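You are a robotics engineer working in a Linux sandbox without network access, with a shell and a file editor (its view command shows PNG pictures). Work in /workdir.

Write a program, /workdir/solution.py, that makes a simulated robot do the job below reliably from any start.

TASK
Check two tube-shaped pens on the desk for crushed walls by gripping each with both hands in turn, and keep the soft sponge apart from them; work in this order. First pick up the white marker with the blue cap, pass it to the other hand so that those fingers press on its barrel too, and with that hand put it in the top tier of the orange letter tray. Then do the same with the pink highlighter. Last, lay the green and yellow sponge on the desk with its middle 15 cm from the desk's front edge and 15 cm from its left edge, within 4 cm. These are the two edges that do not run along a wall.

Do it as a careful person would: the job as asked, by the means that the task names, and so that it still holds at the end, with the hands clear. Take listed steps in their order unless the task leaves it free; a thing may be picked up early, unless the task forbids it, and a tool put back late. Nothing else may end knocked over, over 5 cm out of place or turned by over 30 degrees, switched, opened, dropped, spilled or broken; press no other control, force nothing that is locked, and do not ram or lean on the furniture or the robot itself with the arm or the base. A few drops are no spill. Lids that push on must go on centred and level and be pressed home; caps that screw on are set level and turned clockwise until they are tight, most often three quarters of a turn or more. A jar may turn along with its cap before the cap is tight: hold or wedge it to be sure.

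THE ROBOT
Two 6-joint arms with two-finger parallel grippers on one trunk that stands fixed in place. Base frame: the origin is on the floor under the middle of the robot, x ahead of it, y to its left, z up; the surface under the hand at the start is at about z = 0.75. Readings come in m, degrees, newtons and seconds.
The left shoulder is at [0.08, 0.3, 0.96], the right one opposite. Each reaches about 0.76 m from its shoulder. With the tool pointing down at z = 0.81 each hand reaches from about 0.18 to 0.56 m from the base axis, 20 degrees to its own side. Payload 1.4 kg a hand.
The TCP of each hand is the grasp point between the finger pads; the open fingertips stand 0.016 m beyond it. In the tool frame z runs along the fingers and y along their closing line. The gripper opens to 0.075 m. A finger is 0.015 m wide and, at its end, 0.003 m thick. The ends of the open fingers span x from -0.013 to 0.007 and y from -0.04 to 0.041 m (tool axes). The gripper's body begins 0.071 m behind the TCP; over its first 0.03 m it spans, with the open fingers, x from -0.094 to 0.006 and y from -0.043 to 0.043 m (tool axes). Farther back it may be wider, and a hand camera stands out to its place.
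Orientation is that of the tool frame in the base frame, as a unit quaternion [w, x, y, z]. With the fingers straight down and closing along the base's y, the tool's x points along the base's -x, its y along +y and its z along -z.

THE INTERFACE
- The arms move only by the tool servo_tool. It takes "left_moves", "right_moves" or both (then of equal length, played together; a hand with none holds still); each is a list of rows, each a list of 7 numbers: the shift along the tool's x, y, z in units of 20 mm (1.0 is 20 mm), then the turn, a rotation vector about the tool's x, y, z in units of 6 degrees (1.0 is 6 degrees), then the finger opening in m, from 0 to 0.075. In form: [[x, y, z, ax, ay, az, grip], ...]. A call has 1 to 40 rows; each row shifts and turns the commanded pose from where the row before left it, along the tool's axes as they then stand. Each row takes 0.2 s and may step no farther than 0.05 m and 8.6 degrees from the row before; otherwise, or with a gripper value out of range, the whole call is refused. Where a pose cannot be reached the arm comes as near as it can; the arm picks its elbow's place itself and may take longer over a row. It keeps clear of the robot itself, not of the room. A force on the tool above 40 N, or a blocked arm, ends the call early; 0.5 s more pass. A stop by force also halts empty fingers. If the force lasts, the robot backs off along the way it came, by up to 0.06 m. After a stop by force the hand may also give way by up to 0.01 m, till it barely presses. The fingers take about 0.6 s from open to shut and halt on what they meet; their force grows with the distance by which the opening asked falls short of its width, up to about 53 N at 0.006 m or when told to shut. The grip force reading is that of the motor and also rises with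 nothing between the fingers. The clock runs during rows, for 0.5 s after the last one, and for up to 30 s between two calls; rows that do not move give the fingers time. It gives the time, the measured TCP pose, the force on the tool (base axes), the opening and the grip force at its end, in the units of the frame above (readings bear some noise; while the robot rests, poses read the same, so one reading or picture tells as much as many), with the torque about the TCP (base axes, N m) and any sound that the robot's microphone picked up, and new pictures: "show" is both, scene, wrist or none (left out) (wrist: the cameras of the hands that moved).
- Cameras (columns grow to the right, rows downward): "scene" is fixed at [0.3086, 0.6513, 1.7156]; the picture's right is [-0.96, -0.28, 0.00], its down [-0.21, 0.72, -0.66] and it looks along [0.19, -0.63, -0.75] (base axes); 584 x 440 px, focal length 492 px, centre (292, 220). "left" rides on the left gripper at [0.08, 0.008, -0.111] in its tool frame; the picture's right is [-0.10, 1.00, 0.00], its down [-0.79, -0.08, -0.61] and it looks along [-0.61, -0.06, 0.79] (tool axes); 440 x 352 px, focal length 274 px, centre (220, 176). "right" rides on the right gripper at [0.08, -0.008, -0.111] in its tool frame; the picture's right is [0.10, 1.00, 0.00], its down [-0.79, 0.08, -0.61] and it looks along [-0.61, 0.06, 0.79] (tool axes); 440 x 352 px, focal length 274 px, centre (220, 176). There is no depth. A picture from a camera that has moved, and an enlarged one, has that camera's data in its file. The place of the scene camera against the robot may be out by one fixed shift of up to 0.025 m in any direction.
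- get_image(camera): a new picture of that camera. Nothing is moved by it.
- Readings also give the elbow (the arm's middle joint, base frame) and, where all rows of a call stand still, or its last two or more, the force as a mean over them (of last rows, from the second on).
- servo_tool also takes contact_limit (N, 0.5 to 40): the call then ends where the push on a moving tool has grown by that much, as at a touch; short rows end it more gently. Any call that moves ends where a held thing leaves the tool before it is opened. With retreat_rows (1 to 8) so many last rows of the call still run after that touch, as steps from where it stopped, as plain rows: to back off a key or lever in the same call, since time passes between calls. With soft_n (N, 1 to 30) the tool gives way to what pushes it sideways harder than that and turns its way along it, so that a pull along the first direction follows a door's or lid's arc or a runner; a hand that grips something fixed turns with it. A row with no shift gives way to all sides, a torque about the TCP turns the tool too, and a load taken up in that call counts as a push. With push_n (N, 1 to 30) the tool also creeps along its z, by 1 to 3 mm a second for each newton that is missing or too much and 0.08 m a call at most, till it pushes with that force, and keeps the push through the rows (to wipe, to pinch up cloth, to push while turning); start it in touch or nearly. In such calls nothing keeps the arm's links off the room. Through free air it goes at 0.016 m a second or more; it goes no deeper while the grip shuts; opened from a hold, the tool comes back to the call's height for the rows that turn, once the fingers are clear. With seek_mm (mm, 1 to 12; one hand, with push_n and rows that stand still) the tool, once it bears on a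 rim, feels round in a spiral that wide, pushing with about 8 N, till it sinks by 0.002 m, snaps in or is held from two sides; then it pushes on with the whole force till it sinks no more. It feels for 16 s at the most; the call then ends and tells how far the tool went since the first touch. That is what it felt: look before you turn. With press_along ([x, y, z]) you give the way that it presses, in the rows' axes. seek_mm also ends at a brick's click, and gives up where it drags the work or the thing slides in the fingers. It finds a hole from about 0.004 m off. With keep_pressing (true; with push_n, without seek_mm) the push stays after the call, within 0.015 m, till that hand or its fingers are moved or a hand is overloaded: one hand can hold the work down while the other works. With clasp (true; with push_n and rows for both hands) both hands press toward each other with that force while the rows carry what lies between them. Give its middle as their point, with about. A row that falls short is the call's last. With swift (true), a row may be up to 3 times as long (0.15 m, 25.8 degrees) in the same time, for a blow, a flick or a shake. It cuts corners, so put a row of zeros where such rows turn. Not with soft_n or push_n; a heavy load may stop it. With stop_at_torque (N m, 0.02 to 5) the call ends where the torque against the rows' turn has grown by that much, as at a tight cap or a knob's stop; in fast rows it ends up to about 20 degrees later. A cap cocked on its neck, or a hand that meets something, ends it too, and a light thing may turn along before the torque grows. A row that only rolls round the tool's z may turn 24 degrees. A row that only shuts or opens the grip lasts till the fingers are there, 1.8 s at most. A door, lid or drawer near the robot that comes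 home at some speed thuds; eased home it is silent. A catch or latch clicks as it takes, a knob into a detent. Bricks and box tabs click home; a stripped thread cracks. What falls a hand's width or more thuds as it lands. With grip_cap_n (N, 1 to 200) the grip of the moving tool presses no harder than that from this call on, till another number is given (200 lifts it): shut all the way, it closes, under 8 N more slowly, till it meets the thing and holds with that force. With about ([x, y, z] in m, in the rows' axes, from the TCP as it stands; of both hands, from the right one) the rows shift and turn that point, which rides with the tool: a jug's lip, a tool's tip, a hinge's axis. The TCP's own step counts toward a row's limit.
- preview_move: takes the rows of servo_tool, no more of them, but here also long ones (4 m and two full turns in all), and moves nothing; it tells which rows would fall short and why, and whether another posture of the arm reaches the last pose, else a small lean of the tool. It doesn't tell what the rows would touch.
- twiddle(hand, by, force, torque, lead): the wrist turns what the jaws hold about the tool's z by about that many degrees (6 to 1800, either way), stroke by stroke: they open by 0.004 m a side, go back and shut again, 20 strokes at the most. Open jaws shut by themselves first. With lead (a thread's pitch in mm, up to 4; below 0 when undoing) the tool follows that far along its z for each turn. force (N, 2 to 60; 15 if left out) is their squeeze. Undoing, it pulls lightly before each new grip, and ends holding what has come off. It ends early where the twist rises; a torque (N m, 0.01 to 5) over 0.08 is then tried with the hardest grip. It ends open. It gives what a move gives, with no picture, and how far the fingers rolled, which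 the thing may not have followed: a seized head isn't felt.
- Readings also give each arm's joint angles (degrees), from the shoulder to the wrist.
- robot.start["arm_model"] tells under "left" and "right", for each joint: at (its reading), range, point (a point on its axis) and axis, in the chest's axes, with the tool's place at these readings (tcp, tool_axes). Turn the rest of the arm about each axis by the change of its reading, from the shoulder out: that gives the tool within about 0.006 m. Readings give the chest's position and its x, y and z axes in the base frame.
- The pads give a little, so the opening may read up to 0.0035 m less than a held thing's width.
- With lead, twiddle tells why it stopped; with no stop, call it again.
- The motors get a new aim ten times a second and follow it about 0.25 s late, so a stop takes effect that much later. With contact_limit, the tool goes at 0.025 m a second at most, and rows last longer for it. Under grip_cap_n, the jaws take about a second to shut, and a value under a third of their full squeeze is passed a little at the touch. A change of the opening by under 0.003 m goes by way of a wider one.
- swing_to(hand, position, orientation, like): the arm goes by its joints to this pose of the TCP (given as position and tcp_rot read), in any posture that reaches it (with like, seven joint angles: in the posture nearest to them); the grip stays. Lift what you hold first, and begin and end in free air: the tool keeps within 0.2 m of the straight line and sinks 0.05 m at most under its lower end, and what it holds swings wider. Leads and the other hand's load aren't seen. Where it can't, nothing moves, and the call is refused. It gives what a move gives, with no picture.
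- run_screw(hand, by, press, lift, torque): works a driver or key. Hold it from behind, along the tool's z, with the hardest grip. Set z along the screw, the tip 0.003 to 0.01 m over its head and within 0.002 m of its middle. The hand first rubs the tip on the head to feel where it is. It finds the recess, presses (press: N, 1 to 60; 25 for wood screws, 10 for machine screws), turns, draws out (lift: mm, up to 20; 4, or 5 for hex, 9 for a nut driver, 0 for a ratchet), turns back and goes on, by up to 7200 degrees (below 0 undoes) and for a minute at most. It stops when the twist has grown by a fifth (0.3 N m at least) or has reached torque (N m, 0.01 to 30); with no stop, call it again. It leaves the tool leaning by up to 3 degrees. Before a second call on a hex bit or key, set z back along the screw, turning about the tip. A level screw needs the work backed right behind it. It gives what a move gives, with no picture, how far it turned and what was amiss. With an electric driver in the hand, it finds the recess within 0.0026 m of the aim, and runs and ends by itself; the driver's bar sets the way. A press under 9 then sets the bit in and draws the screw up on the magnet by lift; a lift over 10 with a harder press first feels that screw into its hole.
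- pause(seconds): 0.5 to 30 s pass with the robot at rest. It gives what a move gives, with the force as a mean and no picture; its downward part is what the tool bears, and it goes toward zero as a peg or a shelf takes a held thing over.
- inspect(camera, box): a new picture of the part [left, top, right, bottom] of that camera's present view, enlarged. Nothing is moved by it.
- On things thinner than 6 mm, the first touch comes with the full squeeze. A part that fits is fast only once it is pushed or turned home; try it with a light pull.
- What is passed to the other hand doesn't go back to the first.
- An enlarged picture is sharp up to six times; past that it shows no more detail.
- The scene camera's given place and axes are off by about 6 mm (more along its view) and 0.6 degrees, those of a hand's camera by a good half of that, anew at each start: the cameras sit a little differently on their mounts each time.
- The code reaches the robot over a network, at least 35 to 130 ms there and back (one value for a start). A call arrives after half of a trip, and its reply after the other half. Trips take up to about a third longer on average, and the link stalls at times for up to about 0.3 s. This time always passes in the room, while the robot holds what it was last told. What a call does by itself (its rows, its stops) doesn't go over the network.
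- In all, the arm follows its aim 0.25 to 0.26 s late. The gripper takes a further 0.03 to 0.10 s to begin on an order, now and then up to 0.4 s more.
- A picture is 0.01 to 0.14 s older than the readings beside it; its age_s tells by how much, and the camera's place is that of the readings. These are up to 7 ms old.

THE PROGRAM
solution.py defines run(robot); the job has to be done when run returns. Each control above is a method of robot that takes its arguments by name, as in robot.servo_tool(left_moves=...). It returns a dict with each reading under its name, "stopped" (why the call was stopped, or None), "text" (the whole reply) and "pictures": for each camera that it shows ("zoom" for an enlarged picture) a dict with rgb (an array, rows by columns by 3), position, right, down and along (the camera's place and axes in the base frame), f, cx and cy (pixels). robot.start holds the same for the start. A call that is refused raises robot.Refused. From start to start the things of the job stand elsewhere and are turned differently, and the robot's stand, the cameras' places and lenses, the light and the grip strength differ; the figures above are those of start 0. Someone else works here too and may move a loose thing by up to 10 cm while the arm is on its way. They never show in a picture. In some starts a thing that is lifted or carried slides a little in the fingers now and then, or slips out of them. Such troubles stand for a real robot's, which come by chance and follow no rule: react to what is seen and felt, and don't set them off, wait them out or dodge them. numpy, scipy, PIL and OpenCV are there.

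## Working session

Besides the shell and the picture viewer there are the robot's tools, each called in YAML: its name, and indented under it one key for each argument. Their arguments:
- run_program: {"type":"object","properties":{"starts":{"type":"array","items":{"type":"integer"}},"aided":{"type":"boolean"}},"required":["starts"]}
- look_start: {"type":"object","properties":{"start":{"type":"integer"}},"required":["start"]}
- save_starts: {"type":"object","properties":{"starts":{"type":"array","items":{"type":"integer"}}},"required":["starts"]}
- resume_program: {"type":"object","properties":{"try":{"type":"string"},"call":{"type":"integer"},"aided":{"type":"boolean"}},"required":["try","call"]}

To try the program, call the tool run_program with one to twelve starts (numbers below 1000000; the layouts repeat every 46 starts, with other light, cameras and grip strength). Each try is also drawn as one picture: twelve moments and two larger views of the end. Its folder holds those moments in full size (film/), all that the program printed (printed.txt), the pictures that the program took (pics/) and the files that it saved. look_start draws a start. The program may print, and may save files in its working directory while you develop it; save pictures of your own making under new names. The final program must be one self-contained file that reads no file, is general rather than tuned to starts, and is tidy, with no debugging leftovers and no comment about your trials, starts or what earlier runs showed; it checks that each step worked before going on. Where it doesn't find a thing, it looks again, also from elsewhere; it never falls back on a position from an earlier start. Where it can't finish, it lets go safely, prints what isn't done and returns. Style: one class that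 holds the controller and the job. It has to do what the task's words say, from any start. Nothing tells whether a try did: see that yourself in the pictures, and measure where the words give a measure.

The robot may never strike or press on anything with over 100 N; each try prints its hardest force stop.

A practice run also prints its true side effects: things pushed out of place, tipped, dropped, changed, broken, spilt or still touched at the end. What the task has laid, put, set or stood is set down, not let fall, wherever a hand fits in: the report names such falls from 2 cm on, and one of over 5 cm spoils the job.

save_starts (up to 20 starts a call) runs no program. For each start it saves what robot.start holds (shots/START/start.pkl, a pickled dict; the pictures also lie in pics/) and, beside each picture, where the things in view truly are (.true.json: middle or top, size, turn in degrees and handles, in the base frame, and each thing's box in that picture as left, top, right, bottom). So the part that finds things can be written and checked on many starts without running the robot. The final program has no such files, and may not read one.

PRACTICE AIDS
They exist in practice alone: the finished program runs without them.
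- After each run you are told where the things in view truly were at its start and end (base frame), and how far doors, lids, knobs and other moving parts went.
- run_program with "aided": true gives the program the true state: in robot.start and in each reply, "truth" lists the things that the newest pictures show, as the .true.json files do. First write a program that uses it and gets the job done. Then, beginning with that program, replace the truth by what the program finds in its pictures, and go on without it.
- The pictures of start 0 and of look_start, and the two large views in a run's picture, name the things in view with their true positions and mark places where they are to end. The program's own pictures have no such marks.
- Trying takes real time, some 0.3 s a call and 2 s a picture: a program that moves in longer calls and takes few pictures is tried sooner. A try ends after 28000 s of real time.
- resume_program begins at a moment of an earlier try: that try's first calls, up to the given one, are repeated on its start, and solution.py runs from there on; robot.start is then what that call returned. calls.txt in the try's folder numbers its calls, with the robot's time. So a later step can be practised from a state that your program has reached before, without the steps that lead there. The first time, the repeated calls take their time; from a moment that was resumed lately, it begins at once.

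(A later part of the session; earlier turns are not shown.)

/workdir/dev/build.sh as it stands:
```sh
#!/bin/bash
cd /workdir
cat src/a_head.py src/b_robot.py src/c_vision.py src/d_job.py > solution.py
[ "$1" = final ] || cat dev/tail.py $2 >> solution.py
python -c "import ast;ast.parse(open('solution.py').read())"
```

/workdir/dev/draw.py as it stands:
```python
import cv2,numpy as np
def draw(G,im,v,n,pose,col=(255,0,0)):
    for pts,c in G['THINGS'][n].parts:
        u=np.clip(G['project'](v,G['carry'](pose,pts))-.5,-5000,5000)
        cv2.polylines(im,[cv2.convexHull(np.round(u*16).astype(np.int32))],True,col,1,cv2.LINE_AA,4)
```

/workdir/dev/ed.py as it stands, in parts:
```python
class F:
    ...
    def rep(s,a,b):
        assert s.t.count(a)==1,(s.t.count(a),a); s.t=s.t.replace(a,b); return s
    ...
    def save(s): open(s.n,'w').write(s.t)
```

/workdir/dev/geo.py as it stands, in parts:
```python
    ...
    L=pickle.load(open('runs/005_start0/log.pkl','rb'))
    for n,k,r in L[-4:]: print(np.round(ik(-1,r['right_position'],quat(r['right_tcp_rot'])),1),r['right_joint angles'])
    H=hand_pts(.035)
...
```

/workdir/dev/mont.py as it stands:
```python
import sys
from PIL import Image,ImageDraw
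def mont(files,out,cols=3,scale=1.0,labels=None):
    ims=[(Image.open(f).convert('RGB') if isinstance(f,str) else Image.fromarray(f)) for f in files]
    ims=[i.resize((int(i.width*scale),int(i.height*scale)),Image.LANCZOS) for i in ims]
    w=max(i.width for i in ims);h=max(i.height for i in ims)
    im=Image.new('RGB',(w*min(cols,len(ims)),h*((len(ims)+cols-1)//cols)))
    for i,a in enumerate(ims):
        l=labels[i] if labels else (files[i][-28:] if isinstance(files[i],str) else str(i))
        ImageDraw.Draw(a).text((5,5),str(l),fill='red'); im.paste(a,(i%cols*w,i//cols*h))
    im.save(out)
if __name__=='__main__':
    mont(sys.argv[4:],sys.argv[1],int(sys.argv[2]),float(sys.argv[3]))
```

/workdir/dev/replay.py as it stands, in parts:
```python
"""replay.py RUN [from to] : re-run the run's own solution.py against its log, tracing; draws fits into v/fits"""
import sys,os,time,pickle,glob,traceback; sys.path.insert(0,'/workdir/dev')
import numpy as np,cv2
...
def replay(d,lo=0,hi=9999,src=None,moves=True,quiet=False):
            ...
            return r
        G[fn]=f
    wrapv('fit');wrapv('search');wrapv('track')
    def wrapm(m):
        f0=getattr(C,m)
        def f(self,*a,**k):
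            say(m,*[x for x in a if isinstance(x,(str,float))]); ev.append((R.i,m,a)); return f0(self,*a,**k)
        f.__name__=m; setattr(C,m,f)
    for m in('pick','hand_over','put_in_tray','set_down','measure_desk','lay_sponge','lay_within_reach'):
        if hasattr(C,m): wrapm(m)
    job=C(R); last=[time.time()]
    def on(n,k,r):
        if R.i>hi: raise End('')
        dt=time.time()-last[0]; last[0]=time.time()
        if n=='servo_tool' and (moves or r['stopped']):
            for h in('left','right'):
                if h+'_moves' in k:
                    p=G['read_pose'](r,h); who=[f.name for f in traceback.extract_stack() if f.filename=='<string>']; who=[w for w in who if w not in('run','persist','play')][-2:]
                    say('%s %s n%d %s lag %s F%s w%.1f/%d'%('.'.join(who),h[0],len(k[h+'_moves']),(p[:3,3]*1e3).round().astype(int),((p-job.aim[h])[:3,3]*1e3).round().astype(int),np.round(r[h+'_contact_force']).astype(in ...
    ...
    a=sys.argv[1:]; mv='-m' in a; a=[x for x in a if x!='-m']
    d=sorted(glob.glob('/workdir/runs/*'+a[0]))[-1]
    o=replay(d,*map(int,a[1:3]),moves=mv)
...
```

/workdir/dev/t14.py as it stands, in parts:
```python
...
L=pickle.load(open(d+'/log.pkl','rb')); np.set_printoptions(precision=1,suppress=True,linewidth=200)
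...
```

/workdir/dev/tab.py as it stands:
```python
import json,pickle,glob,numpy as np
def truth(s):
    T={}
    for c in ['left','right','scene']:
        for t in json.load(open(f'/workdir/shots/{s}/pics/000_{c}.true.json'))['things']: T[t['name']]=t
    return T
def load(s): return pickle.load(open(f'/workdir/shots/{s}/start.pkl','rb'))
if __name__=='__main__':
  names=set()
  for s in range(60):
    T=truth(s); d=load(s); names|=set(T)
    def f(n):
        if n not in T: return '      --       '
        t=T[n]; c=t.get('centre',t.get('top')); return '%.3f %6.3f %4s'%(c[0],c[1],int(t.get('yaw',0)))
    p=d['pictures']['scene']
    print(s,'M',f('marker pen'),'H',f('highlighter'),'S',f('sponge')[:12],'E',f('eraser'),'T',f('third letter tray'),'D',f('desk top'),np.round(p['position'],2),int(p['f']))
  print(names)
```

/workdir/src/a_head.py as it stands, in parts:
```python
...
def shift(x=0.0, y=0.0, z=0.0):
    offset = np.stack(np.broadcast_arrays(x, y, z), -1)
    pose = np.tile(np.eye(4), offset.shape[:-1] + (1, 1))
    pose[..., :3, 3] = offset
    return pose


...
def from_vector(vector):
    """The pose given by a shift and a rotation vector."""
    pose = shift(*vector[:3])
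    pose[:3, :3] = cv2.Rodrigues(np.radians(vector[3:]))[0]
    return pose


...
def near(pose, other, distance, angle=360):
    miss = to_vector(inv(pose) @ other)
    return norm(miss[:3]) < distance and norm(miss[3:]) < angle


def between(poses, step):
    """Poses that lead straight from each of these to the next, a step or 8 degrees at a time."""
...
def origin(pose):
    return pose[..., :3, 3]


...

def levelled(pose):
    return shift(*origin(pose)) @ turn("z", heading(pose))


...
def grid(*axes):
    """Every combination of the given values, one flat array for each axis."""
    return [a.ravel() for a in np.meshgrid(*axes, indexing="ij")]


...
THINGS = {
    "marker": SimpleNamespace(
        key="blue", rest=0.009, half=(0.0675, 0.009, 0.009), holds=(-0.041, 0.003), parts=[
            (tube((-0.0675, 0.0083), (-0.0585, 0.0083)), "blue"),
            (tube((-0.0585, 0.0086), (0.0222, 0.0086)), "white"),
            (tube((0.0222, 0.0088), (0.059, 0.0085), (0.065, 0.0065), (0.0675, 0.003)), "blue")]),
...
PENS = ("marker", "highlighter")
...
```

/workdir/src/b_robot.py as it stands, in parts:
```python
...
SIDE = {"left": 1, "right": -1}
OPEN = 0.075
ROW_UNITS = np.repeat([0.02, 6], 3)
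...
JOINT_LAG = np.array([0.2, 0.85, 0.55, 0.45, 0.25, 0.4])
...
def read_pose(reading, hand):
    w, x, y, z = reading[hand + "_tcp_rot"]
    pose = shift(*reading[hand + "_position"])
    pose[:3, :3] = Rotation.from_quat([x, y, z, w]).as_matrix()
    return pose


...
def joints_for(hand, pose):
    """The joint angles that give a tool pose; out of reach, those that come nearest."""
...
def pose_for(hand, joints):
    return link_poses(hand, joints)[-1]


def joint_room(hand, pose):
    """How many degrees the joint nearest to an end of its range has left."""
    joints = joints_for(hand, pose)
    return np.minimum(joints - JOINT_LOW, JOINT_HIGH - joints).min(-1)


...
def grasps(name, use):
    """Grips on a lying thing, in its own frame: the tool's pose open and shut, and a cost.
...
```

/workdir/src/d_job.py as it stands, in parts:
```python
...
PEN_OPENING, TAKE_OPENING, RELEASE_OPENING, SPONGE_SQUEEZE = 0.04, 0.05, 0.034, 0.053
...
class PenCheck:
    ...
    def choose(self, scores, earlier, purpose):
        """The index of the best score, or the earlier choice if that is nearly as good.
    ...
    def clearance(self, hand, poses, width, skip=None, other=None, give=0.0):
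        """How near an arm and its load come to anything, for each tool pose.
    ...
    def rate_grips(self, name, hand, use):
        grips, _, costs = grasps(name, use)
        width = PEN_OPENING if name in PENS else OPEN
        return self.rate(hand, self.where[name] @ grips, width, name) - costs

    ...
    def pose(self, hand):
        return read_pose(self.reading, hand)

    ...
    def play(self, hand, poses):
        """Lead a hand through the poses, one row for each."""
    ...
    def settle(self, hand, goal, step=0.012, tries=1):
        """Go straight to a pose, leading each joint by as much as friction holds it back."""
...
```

View /workdir/v/c.png

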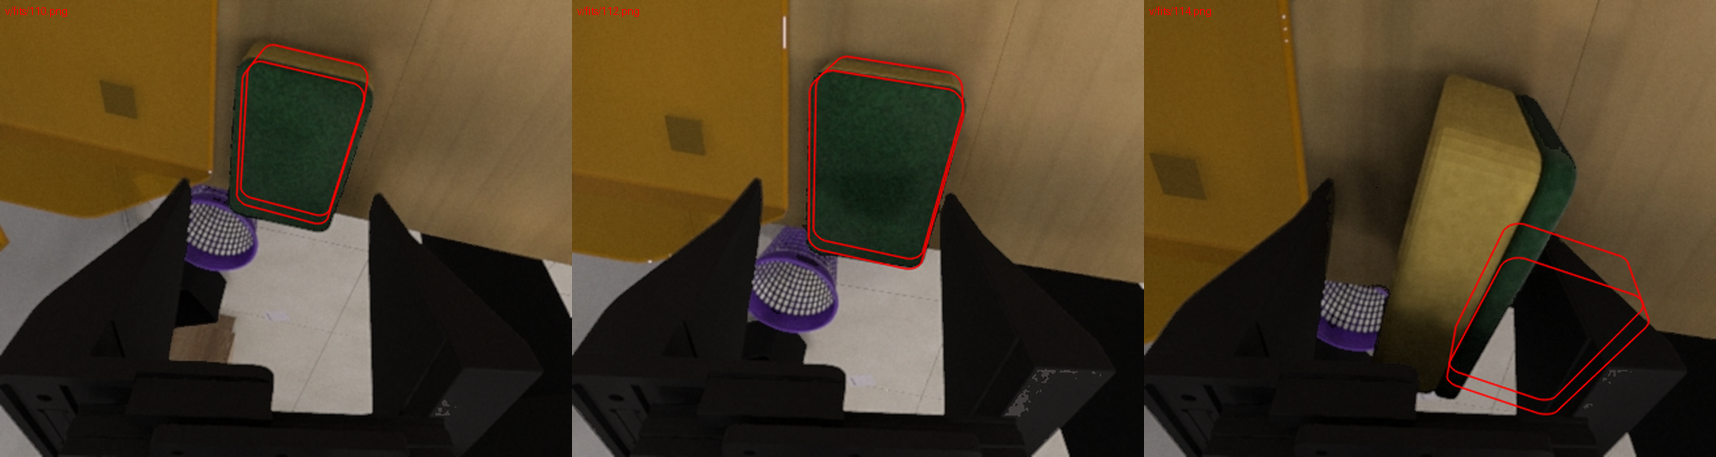

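```bash
cd /workdir && cat > dev/t15.py <<'E'
import sys; sys.path.insert(0,'/workdir/dev')
from replay import *
for d in sorted(glob.glob('/workdir/runs/'+sys.argv[1]+'*')):
    o=replay(d,0,200,quiet=True); G=o['G']; L=o['R'].log; print(os.path.basename(d))
    cur=None; line=''
    for e in o['ev']:
        if e[1]=='pick':
            if line: print(line)
            cur=e[2]; line='  %s %s %s:'%(cur[0][:4],cur[1][0],cur[2]); seen=set()
        elif e[1] in('hand_over','set_down','put_in_tray'): cur=None
        elif cur and e[1]=='fit' and e[2]==cur[1] and e[4].pose is not None:
            r=[l[2] for l in L[:e[0]] if 'clock' in l[2]][-1]; T=G['read_pose'](r,cur[1]); P=np.linalg.inv(T)@e[4].pose
            Q=np.linalg.inv(G['levelled'](e[4].pose))@T
            line+=' [%d y%.1f z%.0f a%.0f %.1f]'%(e[0],Q[1,3]*1e3,Q[2,3]*1e3,np.degrees(np.arcsin(Q[0,1])),e[4].score)
    print(line)
E
python dev/t15.py 016
```

```text
016_start10
  mark r give: [10 y0.4 z71 a-1 0.9] [12 y-3.6 z36 a-0 0.9] [14 y0.1 z5 a-0 0.9] [16 y-0.4 z6 a-1 0.9] [19 y0.3 z6 a-3 0.9]
  high r give: [55 y-20.5 z79 a-3 0.9] [57 y1.2 z39 a0 0.9] [59 y-1.8 z9 a0 0.9] [61 y0.2 z9 a-0 0.9] [64 y0.2 z9 a0 0.9]
  spon r move: [106 y-14.6 z74 a1 1.0] [108 y-1.3 z41 a-0 1.0] [110 y1.2 z1 a0 1.0] [112 y0.6 z3 a-1 1.0] [115 y0.8 z3 a-1 1.0]
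016_start11
  mark r give: [10 y13.0 z83 a-0 0.9] [12 y0.3 z40 a-1 0.8] [14 y0.7 z11 a-0 0.8] [16 y-0.2 z10 a-0 0.8] [19 y-0.2 z10 a-0 0.8]
  high r move: [56 y1.4 z89 a1 1.0] [58 y-0.8 z35 a0 1.0] [60 y-1.6 z7 a-0 1.0] [62 y0.4 z7 a-1 0.9] [65 y0.5 z8 a-1 0.9]
  high r give: [79 y2.2 z87 a-1 0.9] [81 y11.1 z36 a-27 0.0] [84 y4.4 z87 a-0 0.9] [86 y3.1 z36 a-0 0.9] [88 y1.3 z8 a-0 0.9] [90 y-0.4 z8 a-0 0.9] [93 y-0.4 z8 a-0 0.9]
  spon r move: [137 y4.4 z77 a-0 1.0] [139 y4.0 z42 a-1 1.0] [141 y1.3 z-0 a0 1.0] [143 y0.4 z3 a-0 1.0] [146 y0.5 z4 a-0 1.0]
016_start12
  mark r give: [10 y-11.0 z94 a6 0.9] [12 y0.0 z33 a0 0.8] [14 y0.6 z10 a-1 0.8] [16 y-0.1 z8 a-0 0.8] [19 y-0.2 z8 a-0 0.8]
  high r give: [58 y3.3 z88 a7 1.0] [60 y-1.1 z36 a-0 0.9] [62 y-0.4 z9 a-0 0.9] [64 y-0.5 z8 a0 0.9] [67 y-0.4 z9 a0 0.9]
  spon r move: [107 y2.2 z79 a5 1.0] [109 y1.0 z45 a0 1.0] [111 y0.1 z1 a0 1.0] [113 y-0.0 z4 a-0 1.0] [116 y0.3 z4 a-0 1.0]
016_start13
  mark r give: [10 y-13.1 z84 a1 0.9] [12 y1.9 z48 a0 0.8] [14 y2.0 z13 a0 0.8] [16 y-0.4 z10 a0 0.8] [19 y-0.4 z11 a0 0.8]
  high r give: [52 y-3.7 z94 a-1 1.0] [54 y0.8 z36 a0 1.0] [56 y1.3 z11 a-0 0.9] [58 y-0.4 z10 a0 0.9] [61 y-0.3 z10 a0 0.9]
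  spon r move: [105 y-2.7 z79 a-1 1.0] [107 y-0.3 z46 a0 1.0] [109 y-0.5 z1 a-0 1.0] [111 y0.1 z4 a-0 1.0] [114 y0.4 z5 a-1 1.0]
016_start14
  mark r give: [10 y-3.7 z88 a1 0.9] [12 y1.6 z40 a0 0.9] [14 y2.1 z11 a-1 0.8] [16 y0.1 z9 a-1 0.9] [19 y0.2 z9 a-1 0.9]
  high r give: [52 y-4.9 z88 a0 1.0] [54 y0.9 z36 a0 1.0] [56 y2.9 z9 a-0 0.9] [58 y-0.8 z8 a0 0.9] [61 y-0.7 z8 a0 0.9]
  spon r move: [101 y0.0 z77 a-0 1.0] [103 y1.7 z44 a0 1.0] [105 y2.8 z1 a-0 1.0] [107 y0.3 z1 a-0 1.0] [110 y0.2 z2 a-0 1.0]
016_start15
  mark r give: [10 y10.9 z74 a-4 0.9] [12 y-1.2 z33 a0 0.9] [14 y3.7 z4 a-1 0.9] [16 y0.2 z4 a-2 0.9] [19 y0.1 z4 a-2 0.9]
  high r move: [54 y9.3 z88 a4 1.0] [56 y0.9 z35 a-0 1.0] [58 y-0.9 z8 a-0 0.9] [60 y-0.3 z8 a-1 0.9] [63 y-0.3 z9 a-1 0.9]
  high r give: [77 y5.2 z88 a5 0.9] [79 y3.6 z37 a-0 1.0] [81 y-0.9 z9 a-0 0.9] [83 y-0.6 z8 a0 0.9] [86 y-0.4 z9 a-0 0.9]
  spon r move: [126 y15.5 z75 a-4 1.0] [128 y-0.6 z48 a0 1.0] [130 y-1.4 z2 a0 1.0] [132 y-0.6 z3 a1 1.0] [135 y-1.0 z4 a2 1.0]
016_start16
  mark r give: [10 y11.1 z95 a2 0.9] [12 y0.3 z35 a-1 0.9] [14 y0.5 z14 a-0 0.8] [16 y-0.3 z10 a0 0.8] [19 y-0.4 z12 a0 0.8]
  high r give: [52 y6.1 z88 a2 0.9] [54 y0.5 z36 a-0 0.9] [56 y0.6 z9 a-0 0.9] [58 y-0.4 z9 a0 0.9] [61 y-0.4 z9 a0 0.9]
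  spon r move: [103 y20.4 z78 a2 1.0] [105 y3.9 z43 a-0 1.0] [107 y1.3 z-0 a0 1.0] [109 y0.2 z2 a0 1.0] [112 y0.1 z2 a-0 1.0]
016_start8
  mark r give: [10 y-9.2 z67 a2 0.9] [12 y0.1 z113 a-3 0.0] [15 y-4.8 z66 a5 0.9] [17 y-1.7 z31 a-0 0.9] [19 y-3.8 z4 a0 1.0] [21 y-0.3 z5 a0 0.9] [24 y-0.0 z5 a0 0.9]
  high r give: [59 y16.6 z84 a3 1.0] [61 y-6.7 z38 a0 0.9] [63 y-2.8 z12 a-0 0.8] [65 y-0.1 z9 a-0 0.9] [68 y-0.1 z10 a-0 0.9]
  spon r move: [110 y7.6 z72 a-3 1.0] [112 y-2.2 z47 a0 1.0] [114 y22.0 z49 a73 0.1]
  spon r move: [130 y-55.7 z214 a-67 0.0]
  spon l move: [147 y-9.0 z164 a28 0.0]
  spon l move: [164 y-15.4 z142 a-11 0.0]
  spon r move: [181 y-30.9 z185 a-50 0.0]
  spon r move: [198 y8.1 z131 a-40 0.0]
```

```bash
cd /workdir && cat > /tmp/a.py <<'E'
import sys; sys.path.insert(0,'/workdir/dev')
from replay import *
o=replay('/workdir/runs/016_start8',0,112,quiet=True); G=o['G']; L=o['R'].log; job=o['job']
globals().update({k:v for k,v in G.items() if k not in('print',)})
for i in (109,111,113):
    T=read_pose(L[i][2],'right'); Q=inv(job.where['sponge'])@T
    print(i,(Q[:3,3]*1e3),'lean',np.degrees(np.arcsin(Q[2,1])),'pitch',np.degrees(np.arcsin(Q[0,2])),L[i][2]['right_joint angles'])
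s=job.rate_grips('sponge','right','move'); g,_,c=grasps('sponge','move')
along, flip, pitch, skew, lean = grid(np.linspace(-.015, .015, 5), [0, 180],np.arange(0, 46, 9), [-7, 0, 7], [-12, 0, 12])
for h in('right','left'):
  s=job.rate_grips('sponge',h,'move')
  for i in np.argsort(-s)[:6]:
    P=job.where['sponge']@g[i]; print(h,'%.4f'%s[i],along[i],flip[i],pitch[i],skew[i],lean[i],joint_room(h,P),job.clearance(h,P[None],OPEN,'sponge',give=.04)*1e3)
E
python /tmp/a.py; cat dev/t14.py
```

```text
109 [-17.9   4.6  72.3] lean -12.440990936322773 pitch 9.453417534899174 [41.2, 46.2, 0.0, 69.1, 52.8, 80.4, -93.7]
111 [-3.1 -2.2 47. ] lean -12.350601803121423 pitch 0.2298544468183629 [46.2, 50.6, 0.0, 68.1, 48.9, 90.7, -85.7]
113 [-2.6  4.8 -1.6] lean -11.707691013473767 pitch -0.35121115965350513 [46.5, 53.9, 0.0, 73.7, 40.8, 91.3, -84.9]
right 0.0180 0.0 0 0 0 -12 32.49308616033612 [31.1]
right 0.0162 0.0 0 9 0 -12 29.302443496610323 [31.]
right 0.0146 0.0 180 0 0 12 32.498920222449435 [26.6]
right 0.0144 0.0 0 18 0 -12 25.873558587215058 [31.2]
right 0.0139 0.0 180 9 0 12 30.02711499902155 [27.7]
right 0.0131 0.0 180 18 0 12 26.630899105081 [28.7]
left -inf -0.015 0 0 -7 -12 -43.17335566162811 [-62.2]
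left -inf -0.015 0 0 -7 0 -39.15415204767541 [-57.2]
left -inf -0.015 0 0 -7 12 -34.50374561077439 [-49.1]
left -inf -0.015 0 0 0 -12 -51.12614879251282 [-68.7]
left -inf -0.015 0 0 0 0 -46.77965596450585 [-60.7]
left -inf -0.015 0 0 0 12 -41.98782610917971 [-56.]
import sys,glob; sys.path.insert(0,'/workdir/dev')
import pickle,numpy as np
exec(open('src/a_head.py').read()+open('src/b_robot.py').read())
d=sorted(glob.glob('/workdir/runs/*'+sys.argv[1]))[-1]; lo,hi=int(sys.argv[2]),int(sys.argv[3]); h=sys.argv[4]
L=pickle.load(open(d+'/log.pkl','rb')); np.set_printoptions(precision=1,suppress=True,linewidth=200)
times=[l.split()[1] for l in open(d+'/calls.txt')]
aim=read_pose(L[0][2],h)
for i,(n,k,r) in enumerate(L):
    js=[]
    for row in k.get(h+'_moves',[]) if n=='servo_tool' else []:
        aim=aim@from_vector(np.array(row[:6])*np.repeat([.02,6],3)); js.append(joints_for(h,aim))
    if lo<=i<=hi:
        T={t['name']:t for t in r.get('truth') or []}
        print(i,times[i-1],n[:5],T.get(sys.argv[5],{}).get('centre'),end=' ')
        if js: print('read',r[h+'_position'],joints_for(h,read_pose(r,h))[1:4],'aim',js[-1][1:4],'rows sh',np.array(js)[-8:,1],end='')
        print()
```

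```bash
cd /workdir && cat > dev/t16.py <<'E'
import sys,glob,pickle,numpy as np
exec(open('/workdir/src/a_head.py').read()+open('/workdir/src/b_robot.py').read())
np.set_printoptions(precision=2,suppress=True,linewidth=200)
R=[]
for d in sorted(glob.glob('/workdir/runs/01[5-9]*')):
    L=pickle.load(open(d+'/log.pkl','rb'))
    for h in SIDE:
        aim=read_pose(L[0][2],h); prev=L[0][2]; pslow=False
        for i,(n,k,r) in enumerate(L):
            if n=='swing_to' and k['hand']==h: aim=read_pose(prev,h)
            rows=k.get(h+'_moves',[]) if n=='servo_tool' else []
            a0=joints_for(h,aim)
            for row in rows: aim=aim@from_vector(np.array(row[:6])*ROW_UNITS)
            if rows:
                st=max(norm(row[:3]) for row in rows)*.02; q0=joints_for(h,read_pose(prev,h)); q1=joints_for(h,read_pose(r,h))
                slow=0<st<0.0125
                if slow: R.append(dict(d=d,h=h,i=i,st=st,l0=a0-q0,l1=joints_for(h,aim)-q1,way=q1-q0,q=q1,pslow=pslow,z=r[h+'_position'][2],w=r[h+'_width']))
                if st>1e-6: pslow=slow
            if 'clock' in r: prev=r
pickle.dump(R,open('/tmp/R.pkl','wb'))
for d in sorted({r['d'] for r in R}):
  for h in ('right',):
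    line=d[-10:]+' '+h[0]
    for j in range(6):
        line+=' |'
        for s in(1,-1):
            v=np.array([r['l1'][j] for r in R if r['d']==d and r['h']==h and r['way'][j]*s>.8])
            line+=' %5.2f~%.2f'%(np.median(v),np.median(abs(v-np.median(v)))*1.48) if len(v) else '     -     '
    print(line)
E
python dev/t16.py
```

```text
015_start2 r |  0.21~0.27 -0.43~0.15 |  0.59~0.27 -0.72~0.25 |  0.34~0.22 -0.43~0.24 |  0.29~0.34 -0.57~0.46 |  0.11~0.44 -0.59~0.19 |  0.29~0.11 -0.51~0.02
15_start34 r |  0.24~0.01 -0.04~0.23 |  0.97~0.40 -1.02~0.33 |  0.23~0.63 -0.17~1.00 | -0.11~0.66 -0.31~0.57 |  0.49~0.13 -0.10~0.18 |  0.56~0.13  0.14~0.30
015_start4 r |     -      -0.18~0.09 |  0.45~0.20 -0.68~0.13 |  0.49~0.30 -0.25~0.19 |  0.24~0.35 -0.59~0.65 | -0.01~0.00 -0.56~0.00 |  0.46~0.24 -0.09~0.14
015_start5 r |  0.06~0.02 -0.28~0.13 |  0.85~0.21 -0.35~0.23 |  0.21~0.32 -0.50~0.50 | -0.05~0.46 -0.87~0.45 |     -      -0.47~0.19 | -0.00~0.01 -0.49~0.22
015_start6 r |     -      -0.21~0.06 |  0.63~0.43 -0.82~0.21 |  0.45~0.31 -0.32~0.19 |  0.25~0.23 -0.49~0.63 |  0.78~0.00 -0.39~0.03 |  0.26~0.20 -0.27~0.20
015_start9 r |  0.09~0.08 -0.21~0.05 |  0.68~0.16 -0.74~0.05 |  0.08~0.16 -0.49~0.15 |  0.34~0.22 -0.09~0.36 |  0.14~0.00 -0.57~0.19 |  0.22~0.06 -0.50~0.15
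16_start10 r |  0.09~0.09 -0.41~0.19 |  0.62~0.29 -0.61~0.15 |  0.00~0.20 -0.59~0.23 |  0.32~0.41 -0.10~0.44 |  0.59~0.00 -0.80~0.07 |  0.33~0.08 -0.29~0.11
16_start11 r |  0.15~0.00 -0.35~0.15 |  0.83~0.30 -0.63~0.25 |  0.01~0.17 -0.76~0.31 |  0.45~0.28 -0.15~0.35 |     -      -0.20~0.13 |  0.42~0.28 -0.28~0.20
16_start12 r |  0.08~0.14 -0.34~0.26 |  0.59~0.18 -0.70~0.10 |  0.43~0.17 -0.19~0.10 |  0.01~0.14 -0.37~0.31 | -0.62~0.17 -0.56~0.04 |  0.58~0.21 -0.39~0.31
16_start13 r |  0.21~0.00 -0.24~0.14 |  0.89~0.28 -0.80~0.20 |  0.42~0.31 -0.09~0.27 | -0.19~0.41 -0.61~0.45 |  0.29~0.00 -0.44~0.31 |  0.44~0.17 -0.53~0.08
16_start14 r |  0.29~0.16 -0.02~0.05 |  0.73~0.34 -0.88~0.26 |  0.24~0.27 -0.14~0.29 |  0.15~0.49 -0.29~0.44 |  0.24~0.00 -0.33~0.04 |  0.41~0.13 -0.23~0.07
16_start15 r |  0.33~0.21 -0.04~0.11 |  0.85~0.20 -0.10~0.30 |  0.15~0.28 -0.44~0.26 | -0.05~0.63 -0.49~0.74 | -0.86~1.29 -0.24~0.26 |  0.35~0.04 -0.15~0.34
16_start16 r |     -      -0.20~0.17 |  0.67~0.35 -0.66~0.33 |  0.45~0.39 -0.31~0.49 |  0.02~0.11 -0.56~0.54 |  0.09~0.00 -0.47~0.39 |  0.27~0.10 -0.25~0.09
016_start8 r |  0.07~0.08 -0.25~0.18 |  0.71~0.51 -0.58~0.07 |  0.42~0.63 -0.42~0.28 |  0.21~0.41 -0.33~0.42 |  0.45~0.14 -0.61~0.07 |  0.00~0.18 -0.46~0.18
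```

```bash
cd /workdir && cat > /tmp/a.py <<'E'
import pickle,numpy as np
np.set_printoptions(precision=2,suppress=True,linewidth=200)
R=pickle.load(open('/tmp/R.pkl','rb'))
# free-air moves only: keep those where the fingers are open (pick/take) 
R=[r for r in R if (r['w']>0.036 and abs(r['w']-.0535)>.002) and r['z']>0.775]
print(len(R))
for j in range(6):
  for lo,hi in((.1,1),(1,30)):
    S=[r for r in R if lo<abs(r['way'][j])<=hi]
    s=np.array([np.sign(r['way'][j]) for r in S]); l0=np.array([r['l0'][j] for r in S]); l1=np.array([r['l1'][j] for r in S]); ps=np.array([r['pslow'] for r in S]); st=np.array([r['st'] for r in S])
    same=(l0*s>0)&ps
    print(j,lo,len(S),'+%.2f~%.2f -%.2f~%.2f'%(l1[s>0].mean(),l1[s>0].std(),-l1[s<0].mean(),l1[s<0].std()),'slowest %.2f faster %.2f'%((l1*s)[st<.005].mean(),(l1*s)[st>=.005].mean()),'same',same.sum(),'keep %.2f~%.2f const %.2f'%(((l1-l0)*s)[same].mean(),(l1-l0)[same].std(),(l1*s)[same].std()))
E
python /tmp/a.py 2>/dev/null
```

```text
273
0 0.1 86 +0.14~0.15 -0.11~0.16 slowest 0.11 faster 0.14 same 30 keep -0.07~0.15 const 0.12
0 1 109 +0.17~0.12 -0.20~0.15 slowest 0.20 faster 0.19 same 19 keep 0.04~0.16 const 0.14
1 0.1 49 +0.66~0.30 -0.85~0.39 slowest 0.50 faster 0.83 same 21 keep -0.19~0.21 const 0.23
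1 1 178 +0.72~0.25 -0.57~0.40 slowest 0.83 faster 0.66 same 49 keep 0.02~0.22 const 0.25
2 0.1 58 +0.09~0.45 -0.55~0.33 slowest 0.30 faster 0.38 same 22 keep -0.30~0.43 const 0.42
2 1 164 +0.23~0.34 -0.45~0.39 slowest 0.05 faster 0.35 same 40 keep 0.16~0.25 const 0.26
3 0.1 58 +0.25~0.45 -0.36~0.49 slowest 0.47 faster 0.21 same 36 keep -0.27~0.37 const 0.42
3 1 174 +0.32~0.47 -0.31~0.40 slowest 0.42 faster 0.30 same 42 keep 0.02~0.55 const 0.39
4 0.1 119 +0.16~0.22 -0.19~0.29 slowest 0.12 faster 0.18 same 58 keep -0.13~0.25 const 0.27
4 1 89 +0.34~0.30 -0.35~0.23 slowest 0.10 faster 0.36 same 22 keep 0.00~0.32 const 0.35
5 0.1 95 +0.20~0.23 -0.24~0.18 slowest 0.13 faster 0.25 same 45 keep -0.14~0.27 const 0.20
5 1 121 +0.31~0.23 -0.27~0.22 slowest 0.32 faster 0.28 same 28 keep 0.08~0.30 const 0.18
```

```bash
cd /workdir && cat dev/ed.py; cat > /tmp/e.py <<'E'
import sys; sys.path.insert(0,'/workdir/dev')
from ed import F
F('b').rep("JOINT_LAG = np.array([0.2, 0.85, 0.55, 0.45, 0.25, 0.4])","JOINT_LAG = np.array([0.2, 0.75, 0.42, 0.38, 0.28, 0.32])").rep(
'''        span, slack = (0.045, 25) if name in PENS else (0.015, 7)
        along, flip, pitch, skew, lean = grid(np.linspace(-span, span, 5), [0, 180],
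                                              np.arange(0, 46, 9), [-slack, 0, slack], [-12, 0, 12])
''','''        span, skew, lean = (0.045, 25, 12) if name in PENS else (0.015, 6, 6)
        along, flip, pitch, skew, lean = grid(np.linspace(-span, span, 5), [0, 180],
                                              range(0, 46, 9), [-skew, 0, skew], [-lean, 0, lean])
''').save()
F('d').rep('''        heights, backs = [0.042, 0.015 + 1.6 * THINGS[name].rest, -0.004], [-0.035, 0, 0]
        level = self.where[name][2, 3]
        chosen, stage = None, -1
        for _ in range(12):
            chosen = self.choose(self.rate_grips(name, hand, use), chosen, f"grip the {name}")
            goals = shift(z=heights) @ self.where[name] @ opened[chosen] @ shift(z=backs)
            on_course = near(self.pose(hand), goals[stage], (0.04, 0.026, 0.018)[stage], 15)
            stage = stage + 1 if on_course else 0
            if stage == len(heights):
                break
''','''        heights = [0.042, 0.03, -0.004] if name in PENS else [0.042, 0.042, 0.033, 0.019, -0.004]
        width = PEN_OPENING if name in PENS else OPEN
        leeway = 0.4 * (width / 2 - THINGS[name].half[1])
        level = self.where[name][2, 3]
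        chosen, stage = None, 0
        for _ in range(16):
            chosen = self.choose(self.rate_grips(name, hand, use), chosen, f"grip the {name}")
            goals = shift(z=heights) @ self.where[name] @ opened[chosen]
            goals[0] = goals[0] @ shift(z=-0.035)
            aside = abs(origin(inv(goals[stage]) @ self.pose(hand))[1])
            if not near(self.pose(hand), goals[stage], 0.02 if stage else 0.04, 15):
                stage = 0
            elif aside < leeway or not stage or heights[stage] < 0.02:
                stage += 1
            if stage == len(heights):
                break
''').rep('''                self.opening[hand] = PEN_OPENING if name in PENS else OPEN
                self.settle(hand, goals[stage], step=0.012 if stage == 1 else 0.004)
''','''                self.opening[hand] = width
                self.settle(hand, goals[stage], step=0.012 if stage == 1 else 0.004)
''').rep('''            self.line(hand, pose_for(hand, wanted + lead * JOINT_LAG), step)
''','''            aims = pose_for(hand, [now + lead * JOINT_LAG, wanted + lead * JOINT_LAG])
            self.play(hand, between([self.aim[hand], *aims], step))
''').save()
E
python /tmp/e.py && dev/build.sh dev && time python dev/plan.py | tail -30
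```

```text
class F:
    def __init__(s,n): s.n='/workdir/src/'+{'a':'a_head','b':'b_robot','c':'c_vision','d':'d_job'}[n]+'.py'; s.t=open(s.n).read()
    def rep(s,a,b):
        assert s.t.count(a)==1,(s.t.count(a),a); s.t=s.t.replace(a,b); return s
    def cut(s,a,b,new=''):
        i=s.t.index(a); j=s.t.index(b,i+1); s.t=s.t[:i]+new+s.t[j:]; return s
    def save(s): open(s.n,'w').write(s.t)
2 marker 0 ('right', 'move') [ 0.58 -0.13  0.76] 1
2 highlighter 0 ('right', 'move') [ 0.29 -0.16  0.76] -162
11 highlighter 0 ('right', 'move') [ 0.26 -0.17  0.76] -157
15 highlighter 4 None [ 0.14 -0.25  0.76] 43
23 highlighter 0 ('right', 'move') [ 0.29 -0.17  0.76] -174
24 marker 0 ('right', 'move') [0.47 0.2  0.76] 86
34 marker 0 ('right', 'move') [ 0.69 -0.02  0.76] 168
34 marker 3 None [ 0.74 -0.01  0.76] 173
34 highlighter 0 ('right', 'move') [ 0.58 -0.09  0.76] -78
37 highlighter 0 ('right', 'move') [ 0.29 -0.24  0.76] 150
('h', False, ('right', 'give')) 41
('h', False, ('right', 'move')) 5
('h', True, ('right', 'give')) 205
('h', True, ('right', 'move')) 22
('h', True, None) 1
('m', False, ('right', 'give')) 43
('m', False, ('right', 'move')) 3
('m', True, ('left', 'move')) 2
('m', True, ('right', 'give')) 159
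('m', True, ('right', 'move')) 24
('m', True, None) 1
('s', False, ('right', 'move')) 46
('s', True, ('right', 'move')) 140
real	0m53.408s
user	0m53.218s
sys	0m0.303s
```

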